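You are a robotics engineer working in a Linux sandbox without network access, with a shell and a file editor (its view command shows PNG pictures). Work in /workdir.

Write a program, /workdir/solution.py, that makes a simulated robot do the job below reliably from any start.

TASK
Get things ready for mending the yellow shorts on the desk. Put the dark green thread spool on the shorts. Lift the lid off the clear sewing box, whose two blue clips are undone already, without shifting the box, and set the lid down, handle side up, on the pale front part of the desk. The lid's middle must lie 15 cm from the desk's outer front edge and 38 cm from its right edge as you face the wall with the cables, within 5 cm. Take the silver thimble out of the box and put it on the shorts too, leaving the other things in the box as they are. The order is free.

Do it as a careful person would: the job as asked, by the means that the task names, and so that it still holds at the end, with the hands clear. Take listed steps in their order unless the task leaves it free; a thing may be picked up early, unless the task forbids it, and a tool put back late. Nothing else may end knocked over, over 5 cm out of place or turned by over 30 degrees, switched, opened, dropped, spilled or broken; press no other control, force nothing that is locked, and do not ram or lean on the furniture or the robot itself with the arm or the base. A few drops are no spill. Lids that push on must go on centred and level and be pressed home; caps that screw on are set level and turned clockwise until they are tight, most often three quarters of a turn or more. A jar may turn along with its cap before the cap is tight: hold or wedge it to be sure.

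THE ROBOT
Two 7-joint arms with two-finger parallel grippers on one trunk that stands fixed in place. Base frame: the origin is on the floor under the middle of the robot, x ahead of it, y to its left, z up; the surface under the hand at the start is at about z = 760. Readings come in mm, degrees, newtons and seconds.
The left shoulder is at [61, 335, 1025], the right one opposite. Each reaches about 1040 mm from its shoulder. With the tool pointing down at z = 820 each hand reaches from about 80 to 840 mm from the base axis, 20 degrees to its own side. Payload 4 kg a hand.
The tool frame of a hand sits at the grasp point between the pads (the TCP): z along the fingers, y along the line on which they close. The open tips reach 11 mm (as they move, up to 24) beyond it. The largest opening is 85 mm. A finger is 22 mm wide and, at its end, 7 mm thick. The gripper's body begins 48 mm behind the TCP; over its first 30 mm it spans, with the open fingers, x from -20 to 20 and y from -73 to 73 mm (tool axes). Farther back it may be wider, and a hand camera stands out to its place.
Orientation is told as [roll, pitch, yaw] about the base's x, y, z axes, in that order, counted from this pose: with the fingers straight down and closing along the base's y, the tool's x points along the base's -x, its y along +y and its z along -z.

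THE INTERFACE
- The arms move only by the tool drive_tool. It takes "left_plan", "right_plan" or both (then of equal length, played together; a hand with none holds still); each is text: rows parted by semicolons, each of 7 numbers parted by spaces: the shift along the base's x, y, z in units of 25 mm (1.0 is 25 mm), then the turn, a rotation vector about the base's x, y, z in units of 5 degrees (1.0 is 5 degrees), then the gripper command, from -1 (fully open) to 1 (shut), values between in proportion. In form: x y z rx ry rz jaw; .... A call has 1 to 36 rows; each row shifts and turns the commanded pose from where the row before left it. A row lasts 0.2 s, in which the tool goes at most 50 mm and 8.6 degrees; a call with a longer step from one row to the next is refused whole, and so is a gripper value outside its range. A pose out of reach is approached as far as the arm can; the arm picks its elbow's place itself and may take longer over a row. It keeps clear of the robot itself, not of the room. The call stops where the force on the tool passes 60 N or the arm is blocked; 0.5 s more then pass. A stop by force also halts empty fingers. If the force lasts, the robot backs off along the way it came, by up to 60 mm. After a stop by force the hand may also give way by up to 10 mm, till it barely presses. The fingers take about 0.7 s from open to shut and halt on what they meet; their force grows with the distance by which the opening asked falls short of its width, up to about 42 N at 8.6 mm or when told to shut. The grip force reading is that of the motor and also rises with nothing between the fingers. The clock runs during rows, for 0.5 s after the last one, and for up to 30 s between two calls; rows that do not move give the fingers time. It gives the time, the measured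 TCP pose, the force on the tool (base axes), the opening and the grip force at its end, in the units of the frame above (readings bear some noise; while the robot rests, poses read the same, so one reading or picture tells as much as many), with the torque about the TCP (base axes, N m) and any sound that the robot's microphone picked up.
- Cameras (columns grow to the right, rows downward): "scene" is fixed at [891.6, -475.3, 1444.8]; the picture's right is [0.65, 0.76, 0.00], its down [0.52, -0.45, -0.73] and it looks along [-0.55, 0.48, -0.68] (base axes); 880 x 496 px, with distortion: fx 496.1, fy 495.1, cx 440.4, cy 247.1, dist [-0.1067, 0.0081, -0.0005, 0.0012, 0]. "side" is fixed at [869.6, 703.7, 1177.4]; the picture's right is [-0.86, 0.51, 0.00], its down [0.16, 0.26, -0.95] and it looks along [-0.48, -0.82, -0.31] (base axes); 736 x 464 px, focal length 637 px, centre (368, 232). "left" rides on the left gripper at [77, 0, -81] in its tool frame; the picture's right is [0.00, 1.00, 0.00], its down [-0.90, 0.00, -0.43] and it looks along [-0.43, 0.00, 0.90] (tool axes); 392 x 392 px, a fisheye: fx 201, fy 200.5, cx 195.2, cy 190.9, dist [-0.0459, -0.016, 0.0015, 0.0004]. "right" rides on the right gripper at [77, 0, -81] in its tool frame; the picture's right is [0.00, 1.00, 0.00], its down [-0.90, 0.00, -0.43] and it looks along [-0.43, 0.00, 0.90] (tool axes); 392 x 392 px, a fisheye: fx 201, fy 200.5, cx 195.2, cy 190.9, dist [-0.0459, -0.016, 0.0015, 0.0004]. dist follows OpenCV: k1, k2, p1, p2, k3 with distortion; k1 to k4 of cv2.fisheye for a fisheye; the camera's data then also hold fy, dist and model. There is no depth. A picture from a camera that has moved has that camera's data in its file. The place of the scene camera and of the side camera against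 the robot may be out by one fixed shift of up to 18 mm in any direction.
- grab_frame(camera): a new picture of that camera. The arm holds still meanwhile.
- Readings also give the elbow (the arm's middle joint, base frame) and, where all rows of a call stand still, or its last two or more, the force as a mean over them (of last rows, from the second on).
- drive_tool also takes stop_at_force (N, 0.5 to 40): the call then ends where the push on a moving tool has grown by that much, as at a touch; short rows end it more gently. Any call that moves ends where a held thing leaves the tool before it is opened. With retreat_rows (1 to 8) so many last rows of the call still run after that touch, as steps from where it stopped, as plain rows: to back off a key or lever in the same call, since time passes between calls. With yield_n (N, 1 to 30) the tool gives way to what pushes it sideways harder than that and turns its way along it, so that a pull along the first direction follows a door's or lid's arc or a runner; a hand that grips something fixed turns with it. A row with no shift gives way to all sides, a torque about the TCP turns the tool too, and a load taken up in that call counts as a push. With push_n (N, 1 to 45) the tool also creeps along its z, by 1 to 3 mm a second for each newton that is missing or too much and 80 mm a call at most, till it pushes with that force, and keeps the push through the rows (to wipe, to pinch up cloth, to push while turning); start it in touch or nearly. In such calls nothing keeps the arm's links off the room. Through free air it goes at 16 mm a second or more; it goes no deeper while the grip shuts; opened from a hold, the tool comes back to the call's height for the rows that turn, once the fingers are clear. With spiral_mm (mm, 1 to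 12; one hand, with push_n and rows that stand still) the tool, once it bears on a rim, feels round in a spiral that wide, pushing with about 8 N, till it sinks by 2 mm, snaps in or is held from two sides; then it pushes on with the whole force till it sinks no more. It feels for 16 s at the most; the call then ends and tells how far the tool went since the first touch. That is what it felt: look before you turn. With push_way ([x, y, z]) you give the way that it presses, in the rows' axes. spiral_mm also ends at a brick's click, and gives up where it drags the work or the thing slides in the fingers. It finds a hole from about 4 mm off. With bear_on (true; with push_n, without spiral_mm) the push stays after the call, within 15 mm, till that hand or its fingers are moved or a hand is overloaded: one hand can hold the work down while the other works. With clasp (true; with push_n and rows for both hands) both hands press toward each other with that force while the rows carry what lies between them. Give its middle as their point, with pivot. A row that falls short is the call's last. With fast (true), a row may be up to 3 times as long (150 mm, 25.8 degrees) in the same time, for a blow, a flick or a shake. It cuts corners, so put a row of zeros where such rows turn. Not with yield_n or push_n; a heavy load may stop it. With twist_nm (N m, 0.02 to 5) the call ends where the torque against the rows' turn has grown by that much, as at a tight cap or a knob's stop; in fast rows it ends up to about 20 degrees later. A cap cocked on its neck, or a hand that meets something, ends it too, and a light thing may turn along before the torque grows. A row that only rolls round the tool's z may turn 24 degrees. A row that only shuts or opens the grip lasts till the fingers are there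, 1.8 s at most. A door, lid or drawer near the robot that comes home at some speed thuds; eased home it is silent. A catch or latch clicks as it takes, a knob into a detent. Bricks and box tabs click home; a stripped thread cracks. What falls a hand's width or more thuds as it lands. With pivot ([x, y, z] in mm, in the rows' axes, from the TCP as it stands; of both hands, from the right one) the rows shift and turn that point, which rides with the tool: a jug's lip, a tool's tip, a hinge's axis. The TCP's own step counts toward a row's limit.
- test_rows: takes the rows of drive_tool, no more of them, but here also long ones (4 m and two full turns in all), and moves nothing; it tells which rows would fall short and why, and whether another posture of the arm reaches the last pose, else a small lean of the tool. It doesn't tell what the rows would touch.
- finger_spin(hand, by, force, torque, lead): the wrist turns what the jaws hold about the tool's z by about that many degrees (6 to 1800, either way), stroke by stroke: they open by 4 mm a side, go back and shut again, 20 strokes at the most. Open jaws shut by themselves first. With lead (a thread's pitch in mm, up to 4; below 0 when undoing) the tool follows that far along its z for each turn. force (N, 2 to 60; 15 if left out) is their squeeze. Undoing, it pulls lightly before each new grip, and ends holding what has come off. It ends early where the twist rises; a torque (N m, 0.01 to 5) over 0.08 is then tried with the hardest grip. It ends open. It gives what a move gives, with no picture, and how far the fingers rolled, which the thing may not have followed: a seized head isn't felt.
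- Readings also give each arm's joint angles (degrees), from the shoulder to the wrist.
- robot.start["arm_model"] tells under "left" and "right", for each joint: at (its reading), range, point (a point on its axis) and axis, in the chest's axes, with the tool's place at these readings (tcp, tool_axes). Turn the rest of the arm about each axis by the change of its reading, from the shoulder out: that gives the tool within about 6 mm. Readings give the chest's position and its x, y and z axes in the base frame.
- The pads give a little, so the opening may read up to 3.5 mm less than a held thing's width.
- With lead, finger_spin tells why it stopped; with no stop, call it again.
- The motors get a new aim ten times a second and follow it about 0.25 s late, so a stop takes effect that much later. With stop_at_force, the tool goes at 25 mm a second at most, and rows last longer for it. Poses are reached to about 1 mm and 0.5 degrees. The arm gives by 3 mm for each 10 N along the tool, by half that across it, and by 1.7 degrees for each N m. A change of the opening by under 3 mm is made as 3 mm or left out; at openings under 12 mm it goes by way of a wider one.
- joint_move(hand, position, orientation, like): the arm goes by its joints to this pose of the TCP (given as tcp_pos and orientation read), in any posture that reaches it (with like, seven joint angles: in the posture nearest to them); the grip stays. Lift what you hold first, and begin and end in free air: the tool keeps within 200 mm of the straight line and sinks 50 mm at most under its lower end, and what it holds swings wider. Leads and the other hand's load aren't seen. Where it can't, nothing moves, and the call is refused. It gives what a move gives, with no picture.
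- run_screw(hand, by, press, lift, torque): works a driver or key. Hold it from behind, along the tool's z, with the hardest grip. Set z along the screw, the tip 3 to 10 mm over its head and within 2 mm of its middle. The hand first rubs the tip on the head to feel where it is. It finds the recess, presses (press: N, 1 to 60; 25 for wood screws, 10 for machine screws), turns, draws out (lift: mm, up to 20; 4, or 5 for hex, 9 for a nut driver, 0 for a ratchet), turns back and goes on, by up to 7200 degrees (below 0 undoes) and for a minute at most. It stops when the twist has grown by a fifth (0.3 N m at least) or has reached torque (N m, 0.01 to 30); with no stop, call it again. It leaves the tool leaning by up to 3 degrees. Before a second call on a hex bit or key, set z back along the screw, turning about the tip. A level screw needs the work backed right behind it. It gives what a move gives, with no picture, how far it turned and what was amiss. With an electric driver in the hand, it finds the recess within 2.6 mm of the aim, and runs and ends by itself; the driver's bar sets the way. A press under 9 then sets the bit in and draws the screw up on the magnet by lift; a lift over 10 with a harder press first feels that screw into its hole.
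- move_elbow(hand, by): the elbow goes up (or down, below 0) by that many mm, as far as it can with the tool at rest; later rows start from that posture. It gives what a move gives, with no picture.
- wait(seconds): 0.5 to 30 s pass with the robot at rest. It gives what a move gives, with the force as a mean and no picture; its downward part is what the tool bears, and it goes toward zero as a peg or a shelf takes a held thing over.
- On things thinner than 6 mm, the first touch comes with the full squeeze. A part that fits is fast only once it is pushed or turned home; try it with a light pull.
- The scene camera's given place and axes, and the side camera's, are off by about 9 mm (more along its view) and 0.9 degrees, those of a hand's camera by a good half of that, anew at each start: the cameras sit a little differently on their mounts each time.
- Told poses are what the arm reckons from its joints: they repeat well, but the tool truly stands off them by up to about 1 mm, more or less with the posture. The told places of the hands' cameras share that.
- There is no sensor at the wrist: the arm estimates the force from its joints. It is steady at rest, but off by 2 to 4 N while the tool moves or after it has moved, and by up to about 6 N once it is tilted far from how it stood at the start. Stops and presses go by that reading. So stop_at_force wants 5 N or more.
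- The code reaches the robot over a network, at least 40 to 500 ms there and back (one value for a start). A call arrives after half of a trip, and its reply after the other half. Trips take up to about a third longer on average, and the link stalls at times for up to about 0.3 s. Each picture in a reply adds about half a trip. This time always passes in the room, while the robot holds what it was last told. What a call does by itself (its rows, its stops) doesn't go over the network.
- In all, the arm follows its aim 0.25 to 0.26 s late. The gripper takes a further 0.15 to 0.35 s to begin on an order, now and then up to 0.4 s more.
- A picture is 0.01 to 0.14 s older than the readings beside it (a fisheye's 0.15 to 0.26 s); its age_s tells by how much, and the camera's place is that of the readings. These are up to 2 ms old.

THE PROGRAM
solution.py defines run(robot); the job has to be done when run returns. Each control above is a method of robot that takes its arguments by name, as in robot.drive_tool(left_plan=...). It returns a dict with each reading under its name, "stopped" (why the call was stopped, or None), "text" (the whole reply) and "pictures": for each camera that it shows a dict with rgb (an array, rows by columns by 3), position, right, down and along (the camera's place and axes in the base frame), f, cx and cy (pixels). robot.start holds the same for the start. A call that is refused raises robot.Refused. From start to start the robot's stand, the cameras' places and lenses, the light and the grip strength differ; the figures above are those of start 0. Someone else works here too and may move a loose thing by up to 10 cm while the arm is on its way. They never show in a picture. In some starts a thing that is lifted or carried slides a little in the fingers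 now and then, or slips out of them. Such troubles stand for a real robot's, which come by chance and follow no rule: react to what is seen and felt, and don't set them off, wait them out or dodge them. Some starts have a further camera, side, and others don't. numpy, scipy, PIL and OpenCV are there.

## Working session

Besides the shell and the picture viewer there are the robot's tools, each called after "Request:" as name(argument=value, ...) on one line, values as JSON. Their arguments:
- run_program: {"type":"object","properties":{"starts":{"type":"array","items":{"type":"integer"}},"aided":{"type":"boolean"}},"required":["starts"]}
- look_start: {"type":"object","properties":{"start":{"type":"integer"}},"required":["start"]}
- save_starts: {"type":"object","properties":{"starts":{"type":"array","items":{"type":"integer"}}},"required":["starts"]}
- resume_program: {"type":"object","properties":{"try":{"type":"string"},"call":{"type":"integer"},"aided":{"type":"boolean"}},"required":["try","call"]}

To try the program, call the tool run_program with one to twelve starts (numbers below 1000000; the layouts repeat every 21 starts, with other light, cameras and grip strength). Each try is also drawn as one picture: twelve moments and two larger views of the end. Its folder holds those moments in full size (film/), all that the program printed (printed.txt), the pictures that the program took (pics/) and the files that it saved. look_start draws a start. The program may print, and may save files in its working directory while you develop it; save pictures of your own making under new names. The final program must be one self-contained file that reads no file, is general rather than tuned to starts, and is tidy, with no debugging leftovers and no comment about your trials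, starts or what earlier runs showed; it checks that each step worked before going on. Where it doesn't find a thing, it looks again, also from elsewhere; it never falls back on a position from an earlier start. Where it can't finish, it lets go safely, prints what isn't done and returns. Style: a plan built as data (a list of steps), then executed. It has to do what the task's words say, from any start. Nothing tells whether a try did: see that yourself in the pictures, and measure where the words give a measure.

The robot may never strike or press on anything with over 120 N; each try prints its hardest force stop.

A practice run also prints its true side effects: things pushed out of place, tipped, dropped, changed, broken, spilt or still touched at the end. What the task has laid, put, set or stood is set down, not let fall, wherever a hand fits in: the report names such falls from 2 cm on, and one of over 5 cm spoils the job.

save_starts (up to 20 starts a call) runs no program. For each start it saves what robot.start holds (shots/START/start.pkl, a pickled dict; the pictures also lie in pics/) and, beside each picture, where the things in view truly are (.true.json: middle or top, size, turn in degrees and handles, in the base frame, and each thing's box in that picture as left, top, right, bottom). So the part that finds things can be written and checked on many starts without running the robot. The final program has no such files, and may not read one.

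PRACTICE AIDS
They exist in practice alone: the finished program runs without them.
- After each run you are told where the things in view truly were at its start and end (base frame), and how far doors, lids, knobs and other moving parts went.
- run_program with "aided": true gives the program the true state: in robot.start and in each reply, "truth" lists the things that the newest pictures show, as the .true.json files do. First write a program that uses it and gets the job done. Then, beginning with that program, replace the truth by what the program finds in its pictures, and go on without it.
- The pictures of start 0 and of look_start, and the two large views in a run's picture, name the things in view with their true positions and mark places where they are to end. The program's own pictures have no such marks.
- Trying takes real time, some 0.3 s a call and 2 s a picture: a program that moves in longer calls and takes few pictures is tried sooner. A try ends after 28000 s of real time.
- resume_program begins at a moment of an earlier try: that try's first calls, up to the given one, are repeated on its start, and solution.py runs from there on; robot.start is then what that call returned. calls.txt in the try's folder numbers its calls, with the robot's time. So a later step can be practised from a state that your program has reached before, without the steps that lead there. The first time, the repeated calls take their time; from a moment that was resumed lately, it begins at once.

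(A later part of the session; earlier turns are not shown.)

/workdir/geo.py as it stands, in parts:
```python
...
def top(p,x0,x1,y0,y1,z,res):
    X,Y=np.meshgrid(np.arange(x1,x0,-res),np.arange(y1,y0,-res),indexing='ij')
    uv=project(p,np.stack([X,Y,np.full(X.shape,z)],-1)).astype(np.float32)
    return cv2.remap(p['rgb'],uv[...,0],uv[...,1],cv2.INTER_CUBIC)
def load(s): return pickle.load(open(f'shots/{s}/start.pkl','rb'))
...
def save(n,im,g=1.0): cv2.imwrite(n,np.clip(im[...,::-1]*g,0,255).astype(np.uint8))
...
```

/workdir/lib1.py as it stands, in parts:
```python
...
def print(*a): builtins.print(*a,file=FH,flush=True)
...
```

Request:
run_program(starts=[2,3,4,5,6,7,8,9], aided=true)

```text
start 2: the program ran to its end; ended at 113 s after 75 calls; force stops 0; side effects: none; picture: runs/008_start2/film.png
truly, at the start (base frame, mm): thread spool middle [903.0, -118.0, 772.0], turned -16.0 degrees; pair of shorts middle [767.0, 54.0, 766.0], its own corners [[689.0, 187.0, 761.0], [675.0, 191.0, 761.0], [705.0, -171.0, 762.0], [655.0, -48.0, 762.0]], 56% lying open; sewing box lid middle [520.0, 150.0, 847.0], turned 0.0 degrees; desk top top [798.0, 74.0, 760.0], turned -90.0 degrees; thimble middle [568.0, 80.0, 775.0], turned 0.0 degrees; sewing box handle middle [520.0, 178.0, 853.0], turned to -0.0 degrees (shut 0.0, open 180.0); sewing box front latch middle [520.0, 293.0, 823.0], turned to 100.0 degrees (shut 0.0, open 100.0); sewing box middle [520.0, 150.0, 802.0], turned 0.0 degrees; thread spool middle [466.0, 216.0, 773.0], turned 0.0 degrees; sewing box rear latch middle [520.0, 7.0, 823.0], turned to 100.0 degrees (shut 0.0, open 100.0); thread spool middle [494.0, 216.0, 773.0], turned 0.0 degrees; needle case lid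 middle [495.0, 95.0, 778.0], turned 0.0 degrees; thread spool middle [522.0, 216.0, 773.0], turned 0.0 degrees; needle case middle [495.0, 95.0, 770.0], turned 0.0 degrees; thread spool middle [550.0, 216.0, 773.0], turned 0.0 degrees; marking chalk middle [559.0, 144.0, 767.0], turned 20.0 degrees
truly, at the end (base frame, mm): thread spool middle [744.0, 14.0, 775.0], turned -179.0 degrees; pair of shorts middle [767.0, 62.0, 765.0], its own corners [[690.0, 195.0, 761.0], [676.0, 201.0, 761.0], [702.0, -162.0, 762.0], [654.0, -38.0, 762.0]], 56% lying open; sewing box lid middle [490.0, -179.0, 770.0], turned 0.0 degrees; desk top top [798.0, 74.0, 760.0], turned -90.0 degrees; thimble middle [742.0, 97.0, 775.0], turned 35.0 degrees; sewing box front latch middle [520.0, 293.0, 823.0], turned to 100.0 degrees (shut 0.0, open 100.0); thread spool middle [466.0, 216.0, 773.0], turned 0.0 degrees; sewing box middle [520.0, 150.0, 802.0], turned 0.0 degrees; thread spool middle [494.0, 216.0, 773.0], turned 0.0 degrees; thread spool middle [522.0, 216.0, 773.0], turned 0.0 degrees; thread spool middle [550.0, 216.0, 773.0], turned 0.0 degrees; needle case lid middle [495.0, 95.0, 778.0], turned 0.0 degrees; needle case middle [495.0, 95.0, 770.0], turned 0.0 degrees; thread spool middle [578.0, 216.0, 773.0], turned 0.0 degrees; sewing box rear latch middle [520.0, 7.0, 823.0], turned to 100.0 degrees (shut 0.0, open 100.0); marking chalk middle [559.0, 144.0, 767.0], turned 20.0 degrees
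truly, parts that move: sewing box handle turns from 0 (shut) to 180 (open) degrees: -0 at the start, -0 to 0.3 on the way, -0 at the end; sewing box front latch turns from 0 (shut) to 100 (open) degrees: 100 at the start, 100 to 100 on the way, 100 at the end; sewing box rear latch turns from 0 (shut) to 100 (open) degrees: 100 at the start, 100 to 100 on the way, 100 at the end

start 3: the program ran to its end; ended at 101 s after 76 calls; force stops 1, the hardest at 69 N; side effects: none; picture: runs/008_start3/film.png
truly, at the start (base frame, mm): thread spool middle [853.0, -18.0, 772.0], turned -16.0 degrees; pair of shorts middle [717.0, 154.0, 766.0], its own corners [[639.0, 287.0, 761.0], [625.0, 291.0, 761.0], [655.0, -71.0, 762.0], [605.0, 52.0, 762.0]], 56% lying open; sewing box lid middle [470.0, 250.0, 847.0], turned 0.0 degrees; desk top top [748.0, 174.0, 760.0], turned -90.0 degrees; thimble middle [518.0, 180.0, 775.0], turned 0.0 degrees; sewing box handle middle [470.0, 278.0, 853.0], turned to -0.0 degrees (shut 0.0, open 180.0); sewing box front latch middle [470.0, 393.0, 823.0], turned to 100.0 degrees (shut 0.0, open 100.0); thread spool middle [500.0, 316.0, 773.0], turned 0.0 degrees; thread spool middle [528.0, 316.0, 773.0], turned 0.0 degrees; thread spool middle [472.0, 316.0, 773.0], turned 0.0 degrees; sewing box middle [470.0, 250.0, 802.0], turned 0.0 degrees; thread spool middle [444.0, 316.0, 773.0], turned 0.0 degrees; thread spool middle [416.0, 316.0, 773.0], turned 0.0 degrees; sewing box rear latch middle [470.0, 107.0, 823.0], turned to 100.0 degrees (shut 0.0, open 100.0); marking chalk middle [509.0, 244.0, 767.0], turned 20.0 degrees; wrist strap middle [626.0, -230.0, 762.0]
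truly, at the end (base frame, mm): thread spool middle [690.0, 110.0, 775.0], turned -178.0 degrees; pair of shorts middle [716.0, 142.0, 766.0], its own corners [[636.0, 274.0, 761.0], [623.0, 279.0, 761.0], [656.0, -83.0, 762.0], [604.0, 40.0, 762.0]], 56% lying open; sewing box lid middle [472.0, 247.0, 847.0], turned -1.0 degrees; desk top top [748.0, 174.0, 760.0], turned -90.0 degrees; thimble middle [518.0, 180.0, 775.0], turned 0.0 degrees; sewing box handle middle [472.0, 276.0, 853.0], turned to -0.0 degrees (shut 0.0, open 180.0); sewing box middle [470.0, 250.0, 802.0], turned 0.0 degrees; sewing box rear latch middle [470.0, 107.0, 823.0], turned to 100.0 degrees (shut 0.0, open 100.0); needle case lid middle [445.0, 195.0, 778.0], turned 0.0 degrees; marking chalk middle [509.0, 244.0, 767.0], turned 20.0 degrees; sewing box front latch middle [470.0, 393.0, 823.0], turned to 100.0 degrees (shut 0.0, open 100.0); needle case middle [445.0, 195.0, 770.0], turned 0.0 degrees; thread spool middle [472.0, 316.0, 774.0], turned 0.0 degrees; thread spool middle [500.0, 316.0, 774.0], turned 0.0 degrees; thread spool middle [444.0, 316.0, 774.0], turned 0.0 degrees; thread spool middle [528.0, 316.0, 774.0], turned 0.0 degrees
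truly, parts that move: sewing box handle turns from 0 (shut) to 180 (open) degrees: -0 at the start, -0 to 1.7 on the way, -0 at the end; sewing box front latch turns from 0 (shut) to 100 (open) degrees: 100 at the start, 100 to 100 on the way, 100 at the end; sewing box rear latch turns from 0 (shut) to 100 (open) degrees: 100 at the start, 100 to 100 on the way, 100 at the end

start 4: the program ran to its end; ended at 118 s after 75 calls; force stops 0; side effects: thread spool was let fall 2 cm into its place; picture: runs/008_start4/film.png
truly, at the start (base frame, mm): thread spool middle [853.0, -118.0, 772.0], turned -16.0 degrees; pair of shorts middle [717.0, 54.0, 766.0], its own corners [[639.0, 187.0, 761.0], [625.0, 191.0, 761.0], [655.0, -171.0, 762.0], [605.0, -48.0, 762.0]], 56% lying open; sewing box lid middle [470.0, 150.0, 847.0], turned 0.0 degrees; desk top top [748.0, 74.0, 760.0], turned -90.0 degrees; thimble middle [518.0, 80.0, 775.0], turned 0.0 degrees; sewing box handle middle [470.0, 178.0, 853.0], turned to -0.0 degrees (shut 0.0, open 180.0); sewing box front latch middle [470.0, 293.0, 823.0], turned to 100.0 degrees (shut 0.0, open 100.0); sewing box middle [470.0, 150.0, 802.0], turned 0.0 degrees; thread spool middle [416.0, 216.0, 773.0], turned 0.0 degrees; thread spool middle [444.0, 216.0, 773.0], turned 0.0 degrees; thread spool middle [472.0, 216.0, 773.0], turned 0.0 degrees; sewing box rear latch middle [470.0, 7.0, 823.0], turned to 100.0 degrees (shut 0.0, open 100.0); needle case lid middle [445.0, 95.0, 778.0], turned 0.0 degrees; thread spool middle [500.0, 216.0, 773.0], turned 0.0 degrees; needle case middle [445.0, 95.0, 770.0], turned 0.0 degrees; thread spool middle [528.0, 216.0, 773.0], turned 0.0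 degrees
truly, at the end (base frame, mm): thread spool middle [702.0, 14.0, 775.0], turned -178.0 degrees; pair of shorts middle [717.0, 54.0, 765.0], its own corners [[639.0, 187.0, 761.0], [625.0, 192.0, 761.0], [655.0, -170.0, 762.0], [605.0, -47.0, 762.0]], 56% lying open; sewing box lid middle [440.0, -179.0, 770.0], turned -1.0 degrees; desk top top [748.0, 74.0, 760.0], turned -90.0 degrees; thimble middle [692.0, 98.0, 774.0], turned 34.0 degrees; sewing box front latch middle [470.0, 293.0, 823.0], turned to 100.0 degrees (shut 0.0, open 100.0); sewing box middle [470.0, 150.0, 802.0], turned 0.0 degrees; thread spool middle [444.0, 216.0, 773.0], turned 0.0 degrees; thread spool middle [472.0, 216.0, 773.0], turned 0.0 degrees; thread spool middle [416.0, 216.0, 773.0], turned 0.0 degrees; thread spool middle [500.0, 216.0, 773.0], turned 0.0 degrees; thread spool middle [528.0, 216.0, 773.0], turned 0.0 degrees; needle case lid middle [445.0, 95.0, 778.0], turned 0.0 degrees; marking chalk middle [509.0, 144.0, 767.0], turned 20.0 degrees; sewing box rear latch middle [470.0, 7.0, 823.0], turned to 100.0 degrees (shut 0.0, open 100.0); needle case middle [445.0, 95.0, 770.0], turned 0.0 degrees
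truly, parts that move: sewing box handle turns from 0 (shut) to 180 (open) degrees: -0 at the start, -0 to 0.6 on the way, -0 at the end; sewing box front latch turns from 0 (shut) to 100 (open) degrees: 100 at the start, 100 to 100 on the way, 100 at the end; sewing box rear latch turns from 0 (shut) to 100 (open) degrees: 100 at the start, 100 to 100 on the way, 100 at the end

start 5: the program ran to its end; ended at 111 s after 75 calls; force stops 0; side effects: none; picture: runs/008_start5/film.png
truly, at the start (base frame, mm): thread spool middle [753.0, -68.0, 772.0], turned -16.0 degrees; pair of shorts middle [617.0, 104.0, 766.0], its own corners [[539.0, 237.0, 761.0], [525.0, 241.0, 761.0], [555.0, -121.0, 762.0], [505.0, 2.0, 762.0]], 56% lying open; sewing box lid middle [370.0, 200.0, 847.0], turned 0.0 degrees; desk top top [648.0, 124.0, 760.0], turned -90.0 degrees; thimble middle [418.0, 130.0, 775.0], turned 0.0 degrees; sewing box handle middle [370.0, 228.0, 853.0], turned to -0.0 degrees (shut 0.0, open 180.0); sewing box front latch middle [370.0, 343.0, 823.0], turned to 100.0 degrees (shut 0.0, open 100.0); thread spool middle [428.0, 266.0, 773.0], turned 0.0 degrees; thread spool middle [400.0, 266.0, 773.0], turned 0.0 degrees; sewing box middle [370.0, 200.0, 802.0], turned 0.0 degrees; marking chalk middle [409.0, 194.0, 767.0], turned 20.0 degrees; thread spool middle [372.0, 266.0, 773.0], turned 0.0 degrees; thread spool middle [344.0, 266.0, 773.0], turned 0.0 degrees; sewing box rear latch middle [370.0, 57.0, 823.0], turned to 100.0 degrees (shut 0.0, open 100.0); needle case lid middle [345.0, 145.0, 778.0], turned 0.0 degrees; thread spool middle [316.0, 266.0, 773.0], turned 0.0 degrees
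truly, at the end (base frame, mm): thread spool middle [591.0, 59.0, 775.0], turned -45.0 degrees; pair of shorts middle [615.0, 87.0, 765.0], its own corners [[533.0, 219.0, 761.0], [520.0, 223.0, 761.0], [558.0, -139.0, 762.0], [505.0, -16.0, 762.0]], 56% lying open; sewing box lid middle [340.0, -129.0, 770.0], turned 0.0 degrees; desk top top [648.0, 124.0, 760.0], turned -90.0 degrees; thimble middle [592.0, 148.0, 775.0], turned 35.0 degrees; sewing box middle [370.0, 200.0, 802.0], turned 0.0 degrees; sewing box front latch middle [370.0, 343.0, 823.0], turned to 100.0 degrees (shut 0.0, open 100.0); sewing box rear latch middle [370.0, 57.0, 823.0], turned to 100.0 degrees (shut 0.0, open 100.0); thread spool middle [428.0, 266.0, 773.0], turned 0.0 degrees; marking chalk middle [409.0, 194.0, 767.0], turned 20.0 degrees; thread spool middle [400.0, 266.0, 773.0], turned 0.0 degrees; thread spool middle [372.0, 266.0, 773.0], turned 0.0 degrees; needle case lid middle [345.0, 145.0, 778.0], turned 0.0 degrees; thread spool middle [344.0, 266.0, 773.0], turned 0.0 degrees; needle case middle [345.0, 145.0, 770.0], turned 0.0 degrees; thread spool middle [316.0, 266.0, 773.0], turned 0.0 degrees
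truly, parts that move: sewing box handle turns from 0 (shut) to 180 (open) degrees: -0 at the start, -0 to 0.6 on the way, -0 at the end; sewing box front latch turns from 0 (shut) to 100 (open) degrees: 100 at the start, 100 to 100 on the way, 100 at the end; sewing box rear latch turns from 0 (shut) to 100 (open) degrees: 100 at the start, 100 to 100 on the way, 100 at the end; power bank button slides from 0 (shut) to 1 (open) mm: -0 at the start, -0 to -0 on the way, -0 at the end

start 6: the program ran to its end; ended at 106 s after 75 calls; force stops 0; side effects: none; picture: runs/008_start6/film.png
truly, at the start (base frame, mm): thread spool middle [803.0, -118.0, 772.0], turned -16.0 degrees; pair of shorts middle [667.0, 54.0, 766.0], its own corners [[589.0, 187.0, 761.0], [575.0, 191.0, 761.0], [605.0, -171.0, 762.0], [555.0, -48.0, 762.0]], 56% lying open; sewing box lid middle [420.0, 150.0, 847.0], turned 0.0 degrees; desk top top [698.0, 74.0, 760.0], turned -90.0 degrees; thimble middle [468.0, 80.0, 775.0], turned 0.0 degrees; sewing box handle middle [420.0, 178.0, 853.0], turned to -0.0 degrees (shut 0.0, open 180.0); sewing thread middle [585.0, -168.0, 760.0]; sewing box rear latch middle [420.0, 7.0, 823.0], turned to 100.0 degrees (shut 0.0, open 100.0); wrist strap middle [576.0, -330.0, 762.0]; sewing box front latch middle [420.0, 293.0, 823.0], turned to 100.0 degrees (shut 0.0, open 100.0); charging cable plug middle [625.0, -348.0, 763.0], turned -54.0 degrees; sewing box middle [420.0, 150.0, 802.0], turned 0.0 degrees; thread spool middle [422.0, 216.0, 773.0], turned 0.0 degrees; thread spool middle [450.0, 216.0, 773.0], turned 0.0 degrees; thread spool middle [394.0, 216.0, 773.0], turned 0.0 degrees; needle case lid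 middle [395.0, 95.0, 778.0], turned 0.0 degrees
truly, at the end (base frame, mm): thread spool middle [642.0, 9.0, 775.0], turned -178.0 degrees; pair of shorts middle [668.0, 58.0, 765.0], its own corners [[590.0, 191.0, 761.0], [577.0, 196.0, 761.0], [606.0, -166.0, 762.0], [556.0, -43.0, 762.0]], 57% lying open; sewing box lid middle [390.0, -179.0, 770.0], turned -1.0 degrees; desk top top [698.0, 74.0, 760.0], turned -90.0 degrees; thimble middle [643.0, 102.0, 774.0], turned 32.0 degrees; sewing box front latch middle [420.0, 293.0, 823.0], turned to 100.0 degrees (shut 0.0, open 100.0); sewing box middle [420.0, 150.0, 802.0], turned 0.0 degrees; thread spool middle [450.0, 216.0, 774.0], turned 0.0 degrees; thread spool middle [422.0, 216.0, 774.0], turned 0.0 degrees; thread spool middle [478.0, 216.0, 774.0], turned 0.0 degrees; thread spool middle [394.0, 216.0, 774.0], turned 0.0 degrees; thread spool middle [366.0, 216.0, 774.0], turned 0.0 degrees; marking chalk middle [459.0, 144.0, 767.0], turned 20.0 degrees; needle case lid middle [395.0, 95.0, 778.0], turned 0.0 degrees; sewing box rear latch middle [420.0, 7.0, 823.0], turned to 100.0 degrees (shut 0.0, open 100.0); needle case middle [395.0, 95.0, 770.0], turned 0.0 degrees
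truly, parts that move: sewing box handle turns from 0 (shut) to 180 (open) degrees: -0 at the start, -0 to 0.5 on the way, -0 at the end; sewing box rear latch turns from 0 (shut) to 100 (open) degrees: 100 at the start, 100 to 100 on the way, 100 at the end; sewing box front latch turns from 0 (shut) to 100 (open) degrees: 100 at the start, 100 to 100 on the way, 100 at the end

start 7: the program ran to its end; ended at 138 s after 75 calls; force stops 0; side effects: none; picture: runs/008_start7/film.png
truly, at the start (base frame, mm): thread spool middle [753.0, -118.0, 772.0], turned -16.0 degrees; pair of shorts middle [617.0, 54.0, 766.0], its own corners [[539.0, 187.0, 761.0], [525.0, 191.0, 761.0], [555.0, -171.0, 762.0], [505.0, -48.0, 762.0]], 56% lying open; sewing box lid middle [370.0, 150.0, 847.0], turned 0.0 degrees; desk top top [648.0, 74.0, 760.0], turned -90.0 degrees; thimble middle [418.0, 80.0, 775.0], turned 0.0 degrees; sewing box handle middle [370.0, 178.0, 853.0], turned to -0.0 degrees (shut 0.0, open 180.0); thread spool middle [428.0, 216.0, 773.0], turned 0.0 degrees; sewing box front latch middle [370.0, 293.0, 823.0], turned to 100.0 degrees (shut 0.0, open 100.0); wrist strap middle [526.0, -330.0, 762.0]; sewing thread middle [535.0, -168.0, 760.0]; sewing box middle [370.0, 150.0, 802.0], turned 0.0 degrees; thread spool middle [400.0, 216.0, 773.0], turned 0.0 degrees; marking chalk middle [409.0, 144.0, 767.0], turned 20.0 degrees; charging cable plug middle [575.0, -348.0, 763.0], turned -54.0 degrees; thread spool middle [372.0, 216.0, 773.0], turned 0.0 degrees; sewing box rear latch middle [370.0, 7.0, 823.0], turned to 100.0 degrees (shut 0.0, open 100.0)
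truly, at the end (base frame, mm): thread spool middle [592.0, 11.0, 775.0], turned -17.0 degrees; pair of shorts middle [616.0, 75.0, 765.0], its own corners [[540.0, 210.0, 761.0], [527.0, 215.0, 761.0], [550.0, -148.0, 762.0], [502.0, -24.0, 762.0]], 56% lying open; sewing box lid middle [340.0, -180.0, 770.0], turned 0.0 degrees; desk top top [648.0, 74.0, 760.0], turned -90.0 degrees; thimble middle [591.0, 97.0, 775.0], turned 32.0 degrees; sewing box front latch middle [370.0, 293.0, 823.0], turned to 100.0 degrees (shut 0.0, open 100.0); thread spool middle [428.0, 216.0, 773.0], turned 0.0 degrees; sewing box middle [370.0, 150.0, 802.0], turned 0.0 degrees; thread spool middle [400.0, 216.0, 773.0], turned 0.0 degrees; thread spool middle [372.0, 216.0, 773.0], turned 0.0 degrees; marking chalk middle [409.0, 144.0, 767.0], turned 20.0 degrees; thread spool middle [344.0, 216.0, 773.0], turned 0.0 degrees; thread spool middle [316.0, 216.0, 773.0], turned 0.0 degrees; sewing box rear latch middle [370.0, 7.0, 823.0], turned to 100.0 degrees (shut 0.0, open 100.0); needle case lid middle [345.0, 95.0, 778.0], turned 0.0 degrees; needle case middle [345.0, 95.0, 770.0], turned 0.0 degrees
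truly, parts that move: sewing box handle turns from 0 (shut) to 180 (open) degrees: -0 at the start, -0 to 1 on the way, -0 at the end; sewing box front latch turns from 0 (shut) to 100 (open) degrees: 100 at the start, 100 to 100 on the way, 100 at the end; sewing box rear latch turns from 0 (shut) to 100 (open) degrees: 100 at the start, 100 to 100 on the way, 100 at the end

start 8: the program ran to its end; ended at 123 s after 75 calls; force stops 0; side effects: none; picture: runs/008_start8/film.png
truly, at the start (base frame, mm): thread spool middle [903.0, -68.0, 772.0], turned -16.0 degrees; pair of shorts middle [767.0, 104.0, 766.0], its own corners [[689.0, 237.0, 761.0], [675.0, 241.0, 761.0], [705.0, -121.0, 762.0], [655.0, 2.0, 762.0]], 56% lying open; sewing box lid middle [520.0, 200.0, 847.0], turned 0.0 degrees; desk top top [798.0, 124.0, 760.0], turned -90.0 degrees; thimble middle [568.0, 130.0, 775.0], turned 0.0 degrees; sewing box handle middle [520.0, 228.0, 853.0], turned to -0.0 degrees (shut 0.0, open 180.0); sewing box rear latch middle [520.0, 57.0, 823.0], turned to 100.0 degrees (shut 0.0, open 100.0); sewing box front latch middle [520.0, 343.0, 823.0], turned to 100.0 degrees (shut 0.0, open 100.0); sewing box middle [520.0, 200.0, 802.0], turned 0.0 degrees; thread spool middle [466.0, 266.0, 773.0], turned 0.0 degrees; thread spool middle [494.0, 266.0, 773.0], turned 0.0 degrees; needle case lid middle [495.0, 145.0, 778.0], turned 0.0 degrees; thread spool middle [522.0, 266.0, 773.0], turned 0.0 degrees; needle case middle [495.0, 145.0, 770.0], turned 0.0 degrees; thread spool middle [550.0, 266.0, 773.0], turned 0.0 degrees; marking chalk middle [559.0, 194.0, 767.0], turned 20.0 degrees
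truly, at the end (base frame, mm): thread spool middle [745.0, 61.0, 775.0], turned -180.0 degrees; pair of shorts middle [767.0, 109.0, 765.0], its own corners [[689.0, 242.0, 761.0], [675.0, 247.0, 761.0], [704.0, -115.0, 762.0], [654.0, 9.0, 762.0]], 56% lying open; sewing box lid middle [490.0, -130.0, 770.0], turned -1.0 degrees; desk top top [798.0, 124.0, 760.0], turned -90.0 degrees; thimble middle [743.0, 151.0, 774.0], turned 25.0 degrees; sewing box middle [520.0, 200.0, 802.0], turned 0.0 degrees; sewing box front latch middle [520.0, 343.0, 823.0], turned to 100.0 degrees (shut 0.0, open 100.0); sewing box rear latch middle [520.0, 57.0, 823.0], turned to 100.0 degrees (shut 0.0, open 100.0); needle case lid middle [495.0, 145.0, 778.0], turned 0.0 degrees; thread spool middle [466.0, 266.0, 773.0], turned 0.0 degrees; thread spool middle [494.0, 266.0, 773.0], turned 0.0 degrees; needle case middle [495.0, 145.0, 770.0], turned 0.0 degrees; thread spool middle [522.0, 266.0, 773.0], turned 0.0 degrees; thread spool middle [550.0, 266.0, 773.0], turned 0.0 degrees; marking chalk middle [559.0, 194.0, 767.0], turned 20.0 degrees; thread spool middle [578.0, 266.0, 773.0], turned 0.0 degrees
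truly, parts that move: sewing box handle turns from 0 (shut) to 180 (open) degrees: -0 at the start, -0 to 0.5 on the way, -0 at the end; sewing box rear latch turns from 0 (shut) to 100 (open) degrees: 100 at the start, 100 to 100 on the way, 100 at the end; sewing box front latch turns from 0 (shut) to 100 (open) degrees: 100 at the start, 100 to 100 on the way, 100 at the end

start 9: the program ran to its end; ended at 116 s after 75 calls; force stops 0; side effects: none; picture: runs/008_start9/film.png
truly, at the start (base frame, mm): thread spool middle [903.0, -118.0, 772.0], turned -16.0 degrees; pair of shorts middle [767.0, 54.0, 766.0], its own corners [[689.0, 187.0, 761.0], [675.0, 191.0, 761.0], [705.0, -171.0, 762.0], [655.0, -48.0, 762.0]], 56% lying open; sewing box lid middle [520.0, 150.0, 847.0], turned 0.0 degrees; desk top top [798.0, 74.0, 760.0], turned -90.0 degrees; thimble middle [568.0, 80.0, 775.0], turned 0.0 degrees; sewing box handle middle [520.0, 178.0, 853.0], turned to -0.0 degrees (shut 0.0, open 180.0); sewing box front latch middle [520.0, 293.0, 823.0], turned to 100.0 degrees (shut 0.0, open 100.0); sewing box rear latch middle [520.0, 7.0, 823.0], turned to 100.0 degrees (shut 0.0, open 100.0); sewing box middle [520.0, 150.0, 802.0], turned 0.0 degrees; needle case lid middle [495.0, 95.0, 778.0], turned 0.0 degrees; thread spool middle [466.0, 216.0, 773.0], turned 0.0 degrees; thread spool middle [494.0, 216.0, 773.0], turned 0.0 degrees; needle case middle [495.0, 95.0, 770.0], turned 0.0 degrees; thread spool middle [522.0, 216.0, 773.0], turned 0.0 degrees; wrist strap middle [676.0, -330.0, 762.0]; thread spool middle [550.0, 216.0, 773.0], turned 0.0 degrees
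truly, at the end (base frame, mm): thread spool middle [746.0, 10.0, 775.0], turned -179.0 degrees; pair of shorts middle [768.0, 59.0, 765.0], its own corners [[690.0, 192.0, 761.0], [677.0, 197.0, 761.0], [704.0, -165.0, 762.0], [655.0, -42.0, 762.0]], 57% lying open; sewing box lid middle [491.0, -180.0, 770.0], turned 0.0 degrees; desk top top [798.0, 74.0, 760.0], turned -90.0 degrees; thimble middle [742.0, 99.0, 775.0], turned 29.0 degrees; sewing box front latch middle [520.0, 293.0, 823.0], turned to 100.0 degrees (shut 0.0, open 100.0); thread spool middle [466.0, 216.0, 773.0], turned 0.0 degrees; sewing box middle [520.0, 150.0, 802.0], turned 0.0 degrees; thread spool middle [494.0, 216.0, 773.0], turned 0.0 degrees; thread spool middle [522.0, 216.0, 773.0], turned 0.0 degrees; thread spool middle [550.0, 216.0, 773.0], turned 0.0 degrees; needle case lid middle [495.0, 95.0, 778.0], turned 0.0 degrees; thread spool middle [578.0, 216.0, 773.0], turned 0.0 degrees; needle case middle [495.0, 95.0, 770.0], turned 0.0 degrees; sewing box rear latch middle [520.0, 7.0, 823.0], turned to 100.0 degrees (shut 0.0, open 100.0); marking chalk middle [559.0, 144.0, 767.0], turned 20.0 degrees
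truly, parts that move: sewing box handle turns from 0 (shut) to 180 (open) degrees: -0 at the start, -0 to 0.3 on the way, -0 at the end; sewing box front latch turns from 0 (shut) to 100 (open) degrees: 100 at the start, 100 to 100 on the way, 100 at the end; sewing box rear latch turns from 0 (shut) to 100 (open) degrees: 100 at the start, 100 to 100 on the way, 100 at the end
```

```bash
cd /workdir; ls runs
```

```text
003_start0
004_start0
005_start0
006_start0
007_start1
008_start2
008_start3
008_start4
008_start5
008_start6
008_start7
008_start8
008_start9
```

```bash
cd /workdir; grep -v "sewing box \[" runs/008_start3/log.txt | sed -n '22,52p' | cut -c1-230; echo ======; head -24 runs/008_start4/log.txt | tail -15 | cut -c1-260; echo =====; grep '^r\|SHORT' runs/008_start7/log.txt | cut -c1-130
```

```text
       pair of shorts [716.0, 142.0, 766.0] None None None None
r t 39.7 [ 400.5 -520.5 1050.3] [-90.3   0.    0.2] w 72.0 g 0.1 F [ 1.7  1.7 -1.4] J [-48  13 -24  92   5  76 114]  []
l t 42.5 [469.8 269.5 971.9] [-0.1  0.  -0.2] w 85.1 g 0.1 F [-0.9  1.4 -0.7] J [  59   47   95  100  -48   87 -138]  []
l t 45.5 [468.2 272.  951.4] [57.3 -0.1 -0.5] w 85.1 g 0.1 F [ 0.2 -0.3  0.4] J [  50   76  123  103  -67  117 -175]  []
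SHORT time: 45.5
left_tcp_pos: [468.2, 272.0, 951.4]
left_orientation: [-0.5, -0.1, 57.3]
left_wrist_force: [0.2, -0.3, 0.4]
left_moment: [0.16, 0.02, 0.07]
left_width: 85.1
left_grasp_force: 0.1
left_joint angles: [50.4, 75.9, 122.8, 102.9, -67.0, 117.3, -175.1]
left_elbow: [333.0, 23.8, 1121.8]
left han
l t 46.8 [467.  273.3 951.5] [58.1  0.  -0.5] w 85.1 g 0.0 F [-0.3 -0.7  0.1] J [  50   76  123  103  -67  117 -176]  []
SHORT time: 46.8
left_tcp_pos: [467.0, 273.3, 951.5]
left_orientation: [-0.5, 0.0, 58.1]
left_wrist_force: [-0.3, -0.7, 0.1]
left_moment: [0.23, -0.05, 0.09]
left_width: 85.1
left_grasp_force: 0.0
left_joint angles: [50.3, 75.8, 122.9, 103.1, -66.9, 117.3, -175.5]
left_elbow: [332.8, 25.1, 1122.7]
left ha
l t 48.2 [465.6 275.5 950.4] [58.6  0.  -0.5] w 85.1 g 0.0 F [-0.9 -0.6 -0.6] J [  50   76  123  104  -67  117 -176]  []
SHORT time: 48.2
left_tcp_pos: [465.6, 275.5, 950.4]
left_orientation: [-0.5, 0.0, 58.6]
left_wrist_force: [-0.9, -0.6, -0.6]
left_moment: [0.2, -0.11, 0.12]
======
r t 20.6 [ 848.  -115.7  784.3] [-196.1   25.1    0.2] w 57.9 g 22.0 F [-2.5  0.6  0.7] J [ 21  74   2  31  16  56 -44]  []
       thread spool [853.0, -117.0, 772.0] -16.0 90 None [758.0, 787.0]
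r t 23.1 [ 848.1 -115.9  829.2] [-196.2   25.1    0.1] w 57.9 g 22.0 F [-1.2  0.6 -0.9] J [ 21  71   1  28  16  61 -42]  []
       thread spool [853.0, -117.0, 817.0] -16.0 90 None [802.0, 832.0]
r t 26.3 [691.6   9.9 827.7] [-180.     5.     0.2] w 57.9 g 22.0 F [ 0.1 -1.1 -1.6] J [ 27  67  -8  34  10  75 -32]  []
       thread spool [692.0, 11.0, 815.0] -180.0 90 None [800.0, 829.0]
r t 28.8 [691.5   9.5 815.7] [-180.     5.1    0.2] w 57.9 g 22.0 F [-1.3 -0.4 -0.5] J [ 27  67  -8  35  10  74 -32] stopped in row 7 (right hand): the force on the tool changed by as much as was asked; the commanded pose now lies on the row's line, as far alo
       thread spool [692.0, 10.0, 803.0] -180.0 90 None [788.0, 817.0]
r t 30.1 [691.4   9.4 817.5] [-180.     5.     0.2] w 57.9 g 21.7 F [-1.8 -0.5 -1.1] J [ 27  67  -8  35  10  74 -32]  []
r t 31.4 [691.5   9.5 817.5] [-180.     5.     0.2] w 72.0 g 0.0 F [-1.8 -0.5 -1. ] J [ 27  67  -8  35  10  74 -32]  []
r t 34.1 [661.2   9.7 947.8] [-180.     5.1    0.2] w 72.0 g 0.1 F [ 0.6  0.4 -1.8] J [ 29  57  -8  32   9  86 -33]  []
       thread spool [702.0, 13.0, 775.0] -178.0 90 None [758.0, 793.0]
       pair of shorts [717.0, 54.0, 766.0] None None None None
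r t 38.6 [ 400.4 -519.6 1049.7] [-89.9   0.1   0.1] w 72.0 g 0.0 F [-0.3 -1.  -0.3] J [-49  13 -25  92   6  76 114]  []
l t 41.5 [469.5 169.7 971.6] [-0.2  0.1 -0.1] w 85.2 g 0.0 F [ 0.5 -0.7 -0.1] J [-14  32 -56  92  28  70 133]  []
=====
r t 6.4 [ 349.9 -369.9 1081. ] [-90.1   0.1   0.1] w 85.1 g 0.0 F [-1.8  0.8  1.4] J [-53  -2 -43 101  -1  80 101]  []
r t 11.4 [ 450.5  -99.5 1059.6] [-179.8   30.1    0. ] w 85.1 g 0.0 F [0.3 0.7 0.4] J [-73 -24 -91 105 -16  46 -15]  []
r t 15.2 [ 742.2 -113.9  901.4] [-196.2    4.9   -0.1] w 85.1 g 0.0 F [-0.2 -1.2  1.3] J [-154  -68 -129   24  -45   92  -23]  []
r t 17.1 [ 748.5 -115.6  842.1] [-196.1    5.    -0.2] w 85.1 g 0.2 F [-0.4 -1.9  1.3] J [-153  -71 -128   30  -46   85  -20]  []
r t 21.2 [ 752.2 -116.5  782.5] [-196.1    5.1   -0.2] w 85.1 g 0.0 F [-1.  -0.4  2.1] J [-153  -75 -130   33  -46   78  -19]  []
r t 23.8 [ 752.6 -116.8  783.7] [-196.1    5.1   -0.2] w 58.1 g 44.1 F [ 0.5 -0.6  1. ] J [-153  -74 -130   33  -46   78  -19]  []
r t 26.8 [ 752.8 -116.9  828.4] [-196.2    5.1   -0.2] w 58.1 g 44.8 F [-1.6 -0.2 -0.3] J [-154  -72 -129   30  -46   84  -20]  []
r t 30.5 [592.5   9.7 825.4] [-180.1    0.     0.2] w 58.1 g 44.7 F [-0.8  0.1  1.1] J [-131  -62 -132   58  -42   75   -8]  []
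r t 35.5 [593.4   8.8 785.4] [-180.1    0.     0.2] w 58.1 g 44.5 F [-0.1 -0.9  1.9] J [-131  -65 -133   60  -44   72   -7] stoppe
r t 37.2 [592.   10.3 786.7] [-180.     0.     0.2] w 58.1 g 44.5 F [ 0.  -1.9 -0.5] J [-131  -65 -132   60  -44   72   -7]  []
r t 38.9 [592.4   9.8 786.8] [-180.1    0.     0.2] w 72.8 g 0.1 F [-0.1 -1.4 -0.7] J [-131  -65 -132   60  -44   72   -7]  []
r t 41.9 [562.5  10.4 916.8] [-180.     0.     0.1] w 72.8 g 0.1 F [ 0.8 -0.8 -0.6] J [-128  -54 -129   59  -39   83  -10]  []
r t 46.8 [ 398.4 -519.6 1049. ] [-89.9   0.2  -0.3] w 72.8 g 0.0 F [-0.2  0.3  0.8] J [-170  -19 -122   91  -16   79  140]  []
```

```bash
cd /workdir; cat > an1.py <<'E'
from geo import *
import sys
for d in sys.argv[1:]:
    D=pickle.load(open(f'runs/{d}/log.pkl','rb')); last=None; o=[]
    for tag,cam,p,t,*_ in D:
        s=[x for x in t if x['name']=='pair of shorts']
        if s and (last is None or np.abs(np.array(s[0]['centre'])-last).max()>1): last=np.array(s[0]['centre']); o.append((tag,s[0]['centre'][:2]))
    print(d,o)
E
python3 an1.py 008_start{2,3,4,5,6,7,8,9}; for s in 2 5 6 7 8 9; do grep -A3 "stopped in" runs/008_start$s/log.txt | head -4| cut -c1-100; done; python3 -c "
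from geo import *
for s in range(40):
    st=load(s); print(s,np.round(st['left_joint angles']).astype(int),np.round(st['right_joint angles']).astype(int)) if st['left_joint angles'][6]<0 or st['right_joint angles'][6]<0 or st['left_joint angles'][1]<0 else 0
"
```

```text
008_start2 [('desk', [767.0, 54.0]), ('spool down', [768.0, 58.0]), ('thimble down', [767.0, 62.0])]
008_start3 [('desk', [717.0, 154.0]), ('spool down', [716.0, 142.0])]
008_start4 [('desk', [717.0, 54.0])]
008_start5 [('desk', [617.0, 104.0]), ('spool down', [615.0, 87.0])]
008_start6 [('desk', [667.0, 54.0]), ('spool down', [669.0, 58.0])]
008_start7 [('desk', [617.0, 54.0]), ('spool down', [617.0, 73.0]), ('thimble down', [616.0, 75.0])]
008_start8 [('desk', [767.0, 104.0]), ('spool down', [767.0, 108.0])]
008_start9 [('desk', [767.0, 54.0]), ('spool down', [768.0, 59.0])]
r t 29.3 [738.7   9.  788.8] [-180.   15.    0.] w 58.0 g 36.3 F [-0.7  0.   1.2] J [ 29  68  -2  40
       thread spool [742.0, 9.0, 774.0] 180.0 90 None [759.0, 790.0]
r t 30.3 [738.4   9.9 789.9] [-180.    14.9    0. ] w 58.0 g 36.5 F [-0.6  0.5  0.1] J [ 29  68  -2 
r t 31.6 [738.5   9.1 790. ] [-179.9   14.9    0. ] w 72.0 g 0.0 F [-0.7  0.5  0. ] J [ 29  68  -2  
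r t 29.2 [591.4  59.4 785.6] [-180.1    0.    -0.3] w 58.0 g 42.0 F [-0.6  0.3  1. ] J [ 29  64 -20 
       thread spool [591.0, 59.0, 774.0] 160.0 90 None [761.0, 787.0]
r t 30.2 [591.7  58.1 786.5] [-180.1    0.    -0.2] w 58.0 g 42.6 F [-0.2 -0.5 -0.4] J [ 29  63 -20 
r t 31.4 [591.7  58.2 786.6] [-180.1    0.    -0.2] w 72.9 g 0.1 F [-0.2 -0.7 -0.5] J [ 29  63 -20  
r t 27.9 [643.1   8.5 786.2] [-180.1   -0.2   -0.1] w 58.0 g 33.8 F [0.  0.1 0.5] J [ 25  66 -16  45
       thread spool [642.0, 9.0, 775.0] 179.0 90 None [761.0, 789.0]
r t 28.8 [642.    9.3 787.1] [-180.1   -0.2    0. ] w 58.0 g 33.7 F [ 0.2 -0.7 -1.2] J [ 25  66 -16 
r t 29.9 [642.1   9.3 787.4] [-180.1   -0.2    0. ] w 72.0 g 0.1 F [ 0.2 -0.8 -1.2] J [ 25  66 -16  
r t 35.5 [593.4   8.8 785.4] [-180.1    0.     0.2] w 58.1 g 44.5 F [-0.1 -0.9  1.9] J [-131  -65 -1
       thread spool [593.0, 9.0, 774.0] -4.0 90 None [761.0, 788.0]
r t 37.2 [592.   10.3 786.7] [-180.     0.     0.2] w 58.1 g 44.5 F [ 0.  -1.9 -0.5] J [-131  -65 -1
r t 38.9 [592.4   9.8 786.8] [-180.1    0.     0.2] w 72.8 g 0.1 F [-0.1 -1.4 -0.7] J [-131  -65 -13
r t 31.1 [736.7  60.4 789.6] [-180.1   20.3   -0.1] w 58.0 g 31.9 F [-0.4  0.8  2. ] J [ 36  68   7 
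       thread spool [742.0, 60.0, 774.0] 179.0 90 None [759.0, 790.0]
r t 32.4 [736.3  59.2 790.2] [-180.2   20.3    0. ] w 58.0 g 32.0 F [-0.3  0.3  0.4] J [ 36  68   7 
r t 33.7 [736.3  59.4 790.5] [-180.1   20.3    0. ] w 72.0 g 0.0 F [-0.3  0.2  0.3] J [ 36  68   7  
l t 56.0 [520.2 191.6 873.6] [180.   -0.1   0. ] w 22.1 g 0.1 F [-0.7  0.7 -0.3] J [ 30  34  20  95 
l t 56.9 [520.3 191.6 874.8] [180.   -0.1   0. ] w 22.1 g 0.1 F [-0.5  0.9 -0.9] J [ 30  34  20  95 
l t 58.3 [520.4 191.6 875. ] [180.   -0.1   0.1] w 8.0 g 45.0 F [-0.5  1.  -0.7] J [ 30  34  20  95 
       sewing box [520.0, 150.0, 802.0] 0.0 0 None [760.0, 845.0]
3 [  35   28   66   78  -26   90 -152] [  0  20 -37  86  12  77 142]
15 [-22  20 -42  89  14  76 158] [ -17   23   28   72  -11   87 -136]
19 [ -8  19 -26  86   8  76 162] [ -22    5   19   92   -2   83 -140]
24 [134 -40  88  92  40  89 133] [ 21  22 -18  73   7  86 142]
31 [124 -41  74  90  40 100 134] [ 12  22 -27  80  10  80 141]
36 [134 -38  86  84  38  97 136] [ 18  22 -22  72   8  87 142]
```

```bash
cd /workdir; python3 -c "
from geo import *
out=[]
for s in (5,7):
  D=pickle.load(open(f'runs/008_start{s}/log.pkl','rb'))
  out.append(np.hstack([d[2]['rgb'] for d in D if d[0] in('spool at','spool down','spool placed','thimble placed')]))
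save('v/a.png',np.vstack(out),1.3)
"
```

```text
(no output)
```

View /workdir/v/a.png

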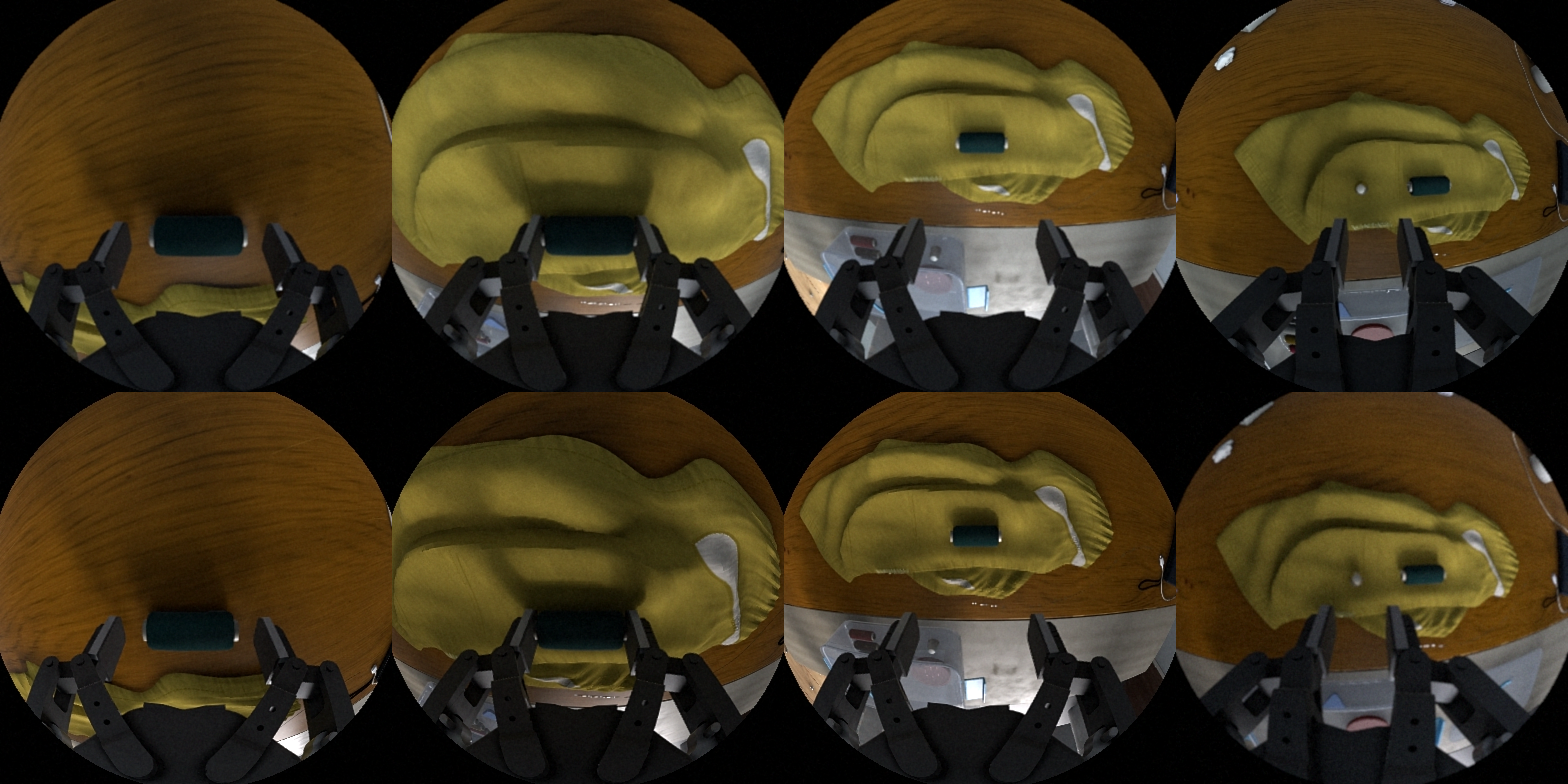

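```bash
cd /workdir; python3 -c "
from geo import *
out=[]
for d in ['007_start1']+['008_start%d'%s for s in (2,4,5,6,7,8,9)]:
  D=pickle.load(open(f'runs/{d}/log.pkl','rb')); row=[]
  for tag,cam,p,t,*_ in D:
    if tag=='thimble':
      c=[x for x in t if x['name']=='thimble'][0]['centre']
      im=top(p,c[0]-45,c[0]+45,c[1]-45,c[1]+45,772,0.5).astype(float); row.append(im*120/np.median(im))
  out.append(np.vstack(row))
save('v/a.png',np.hstack(out))
"
```

```text
(no output)
```

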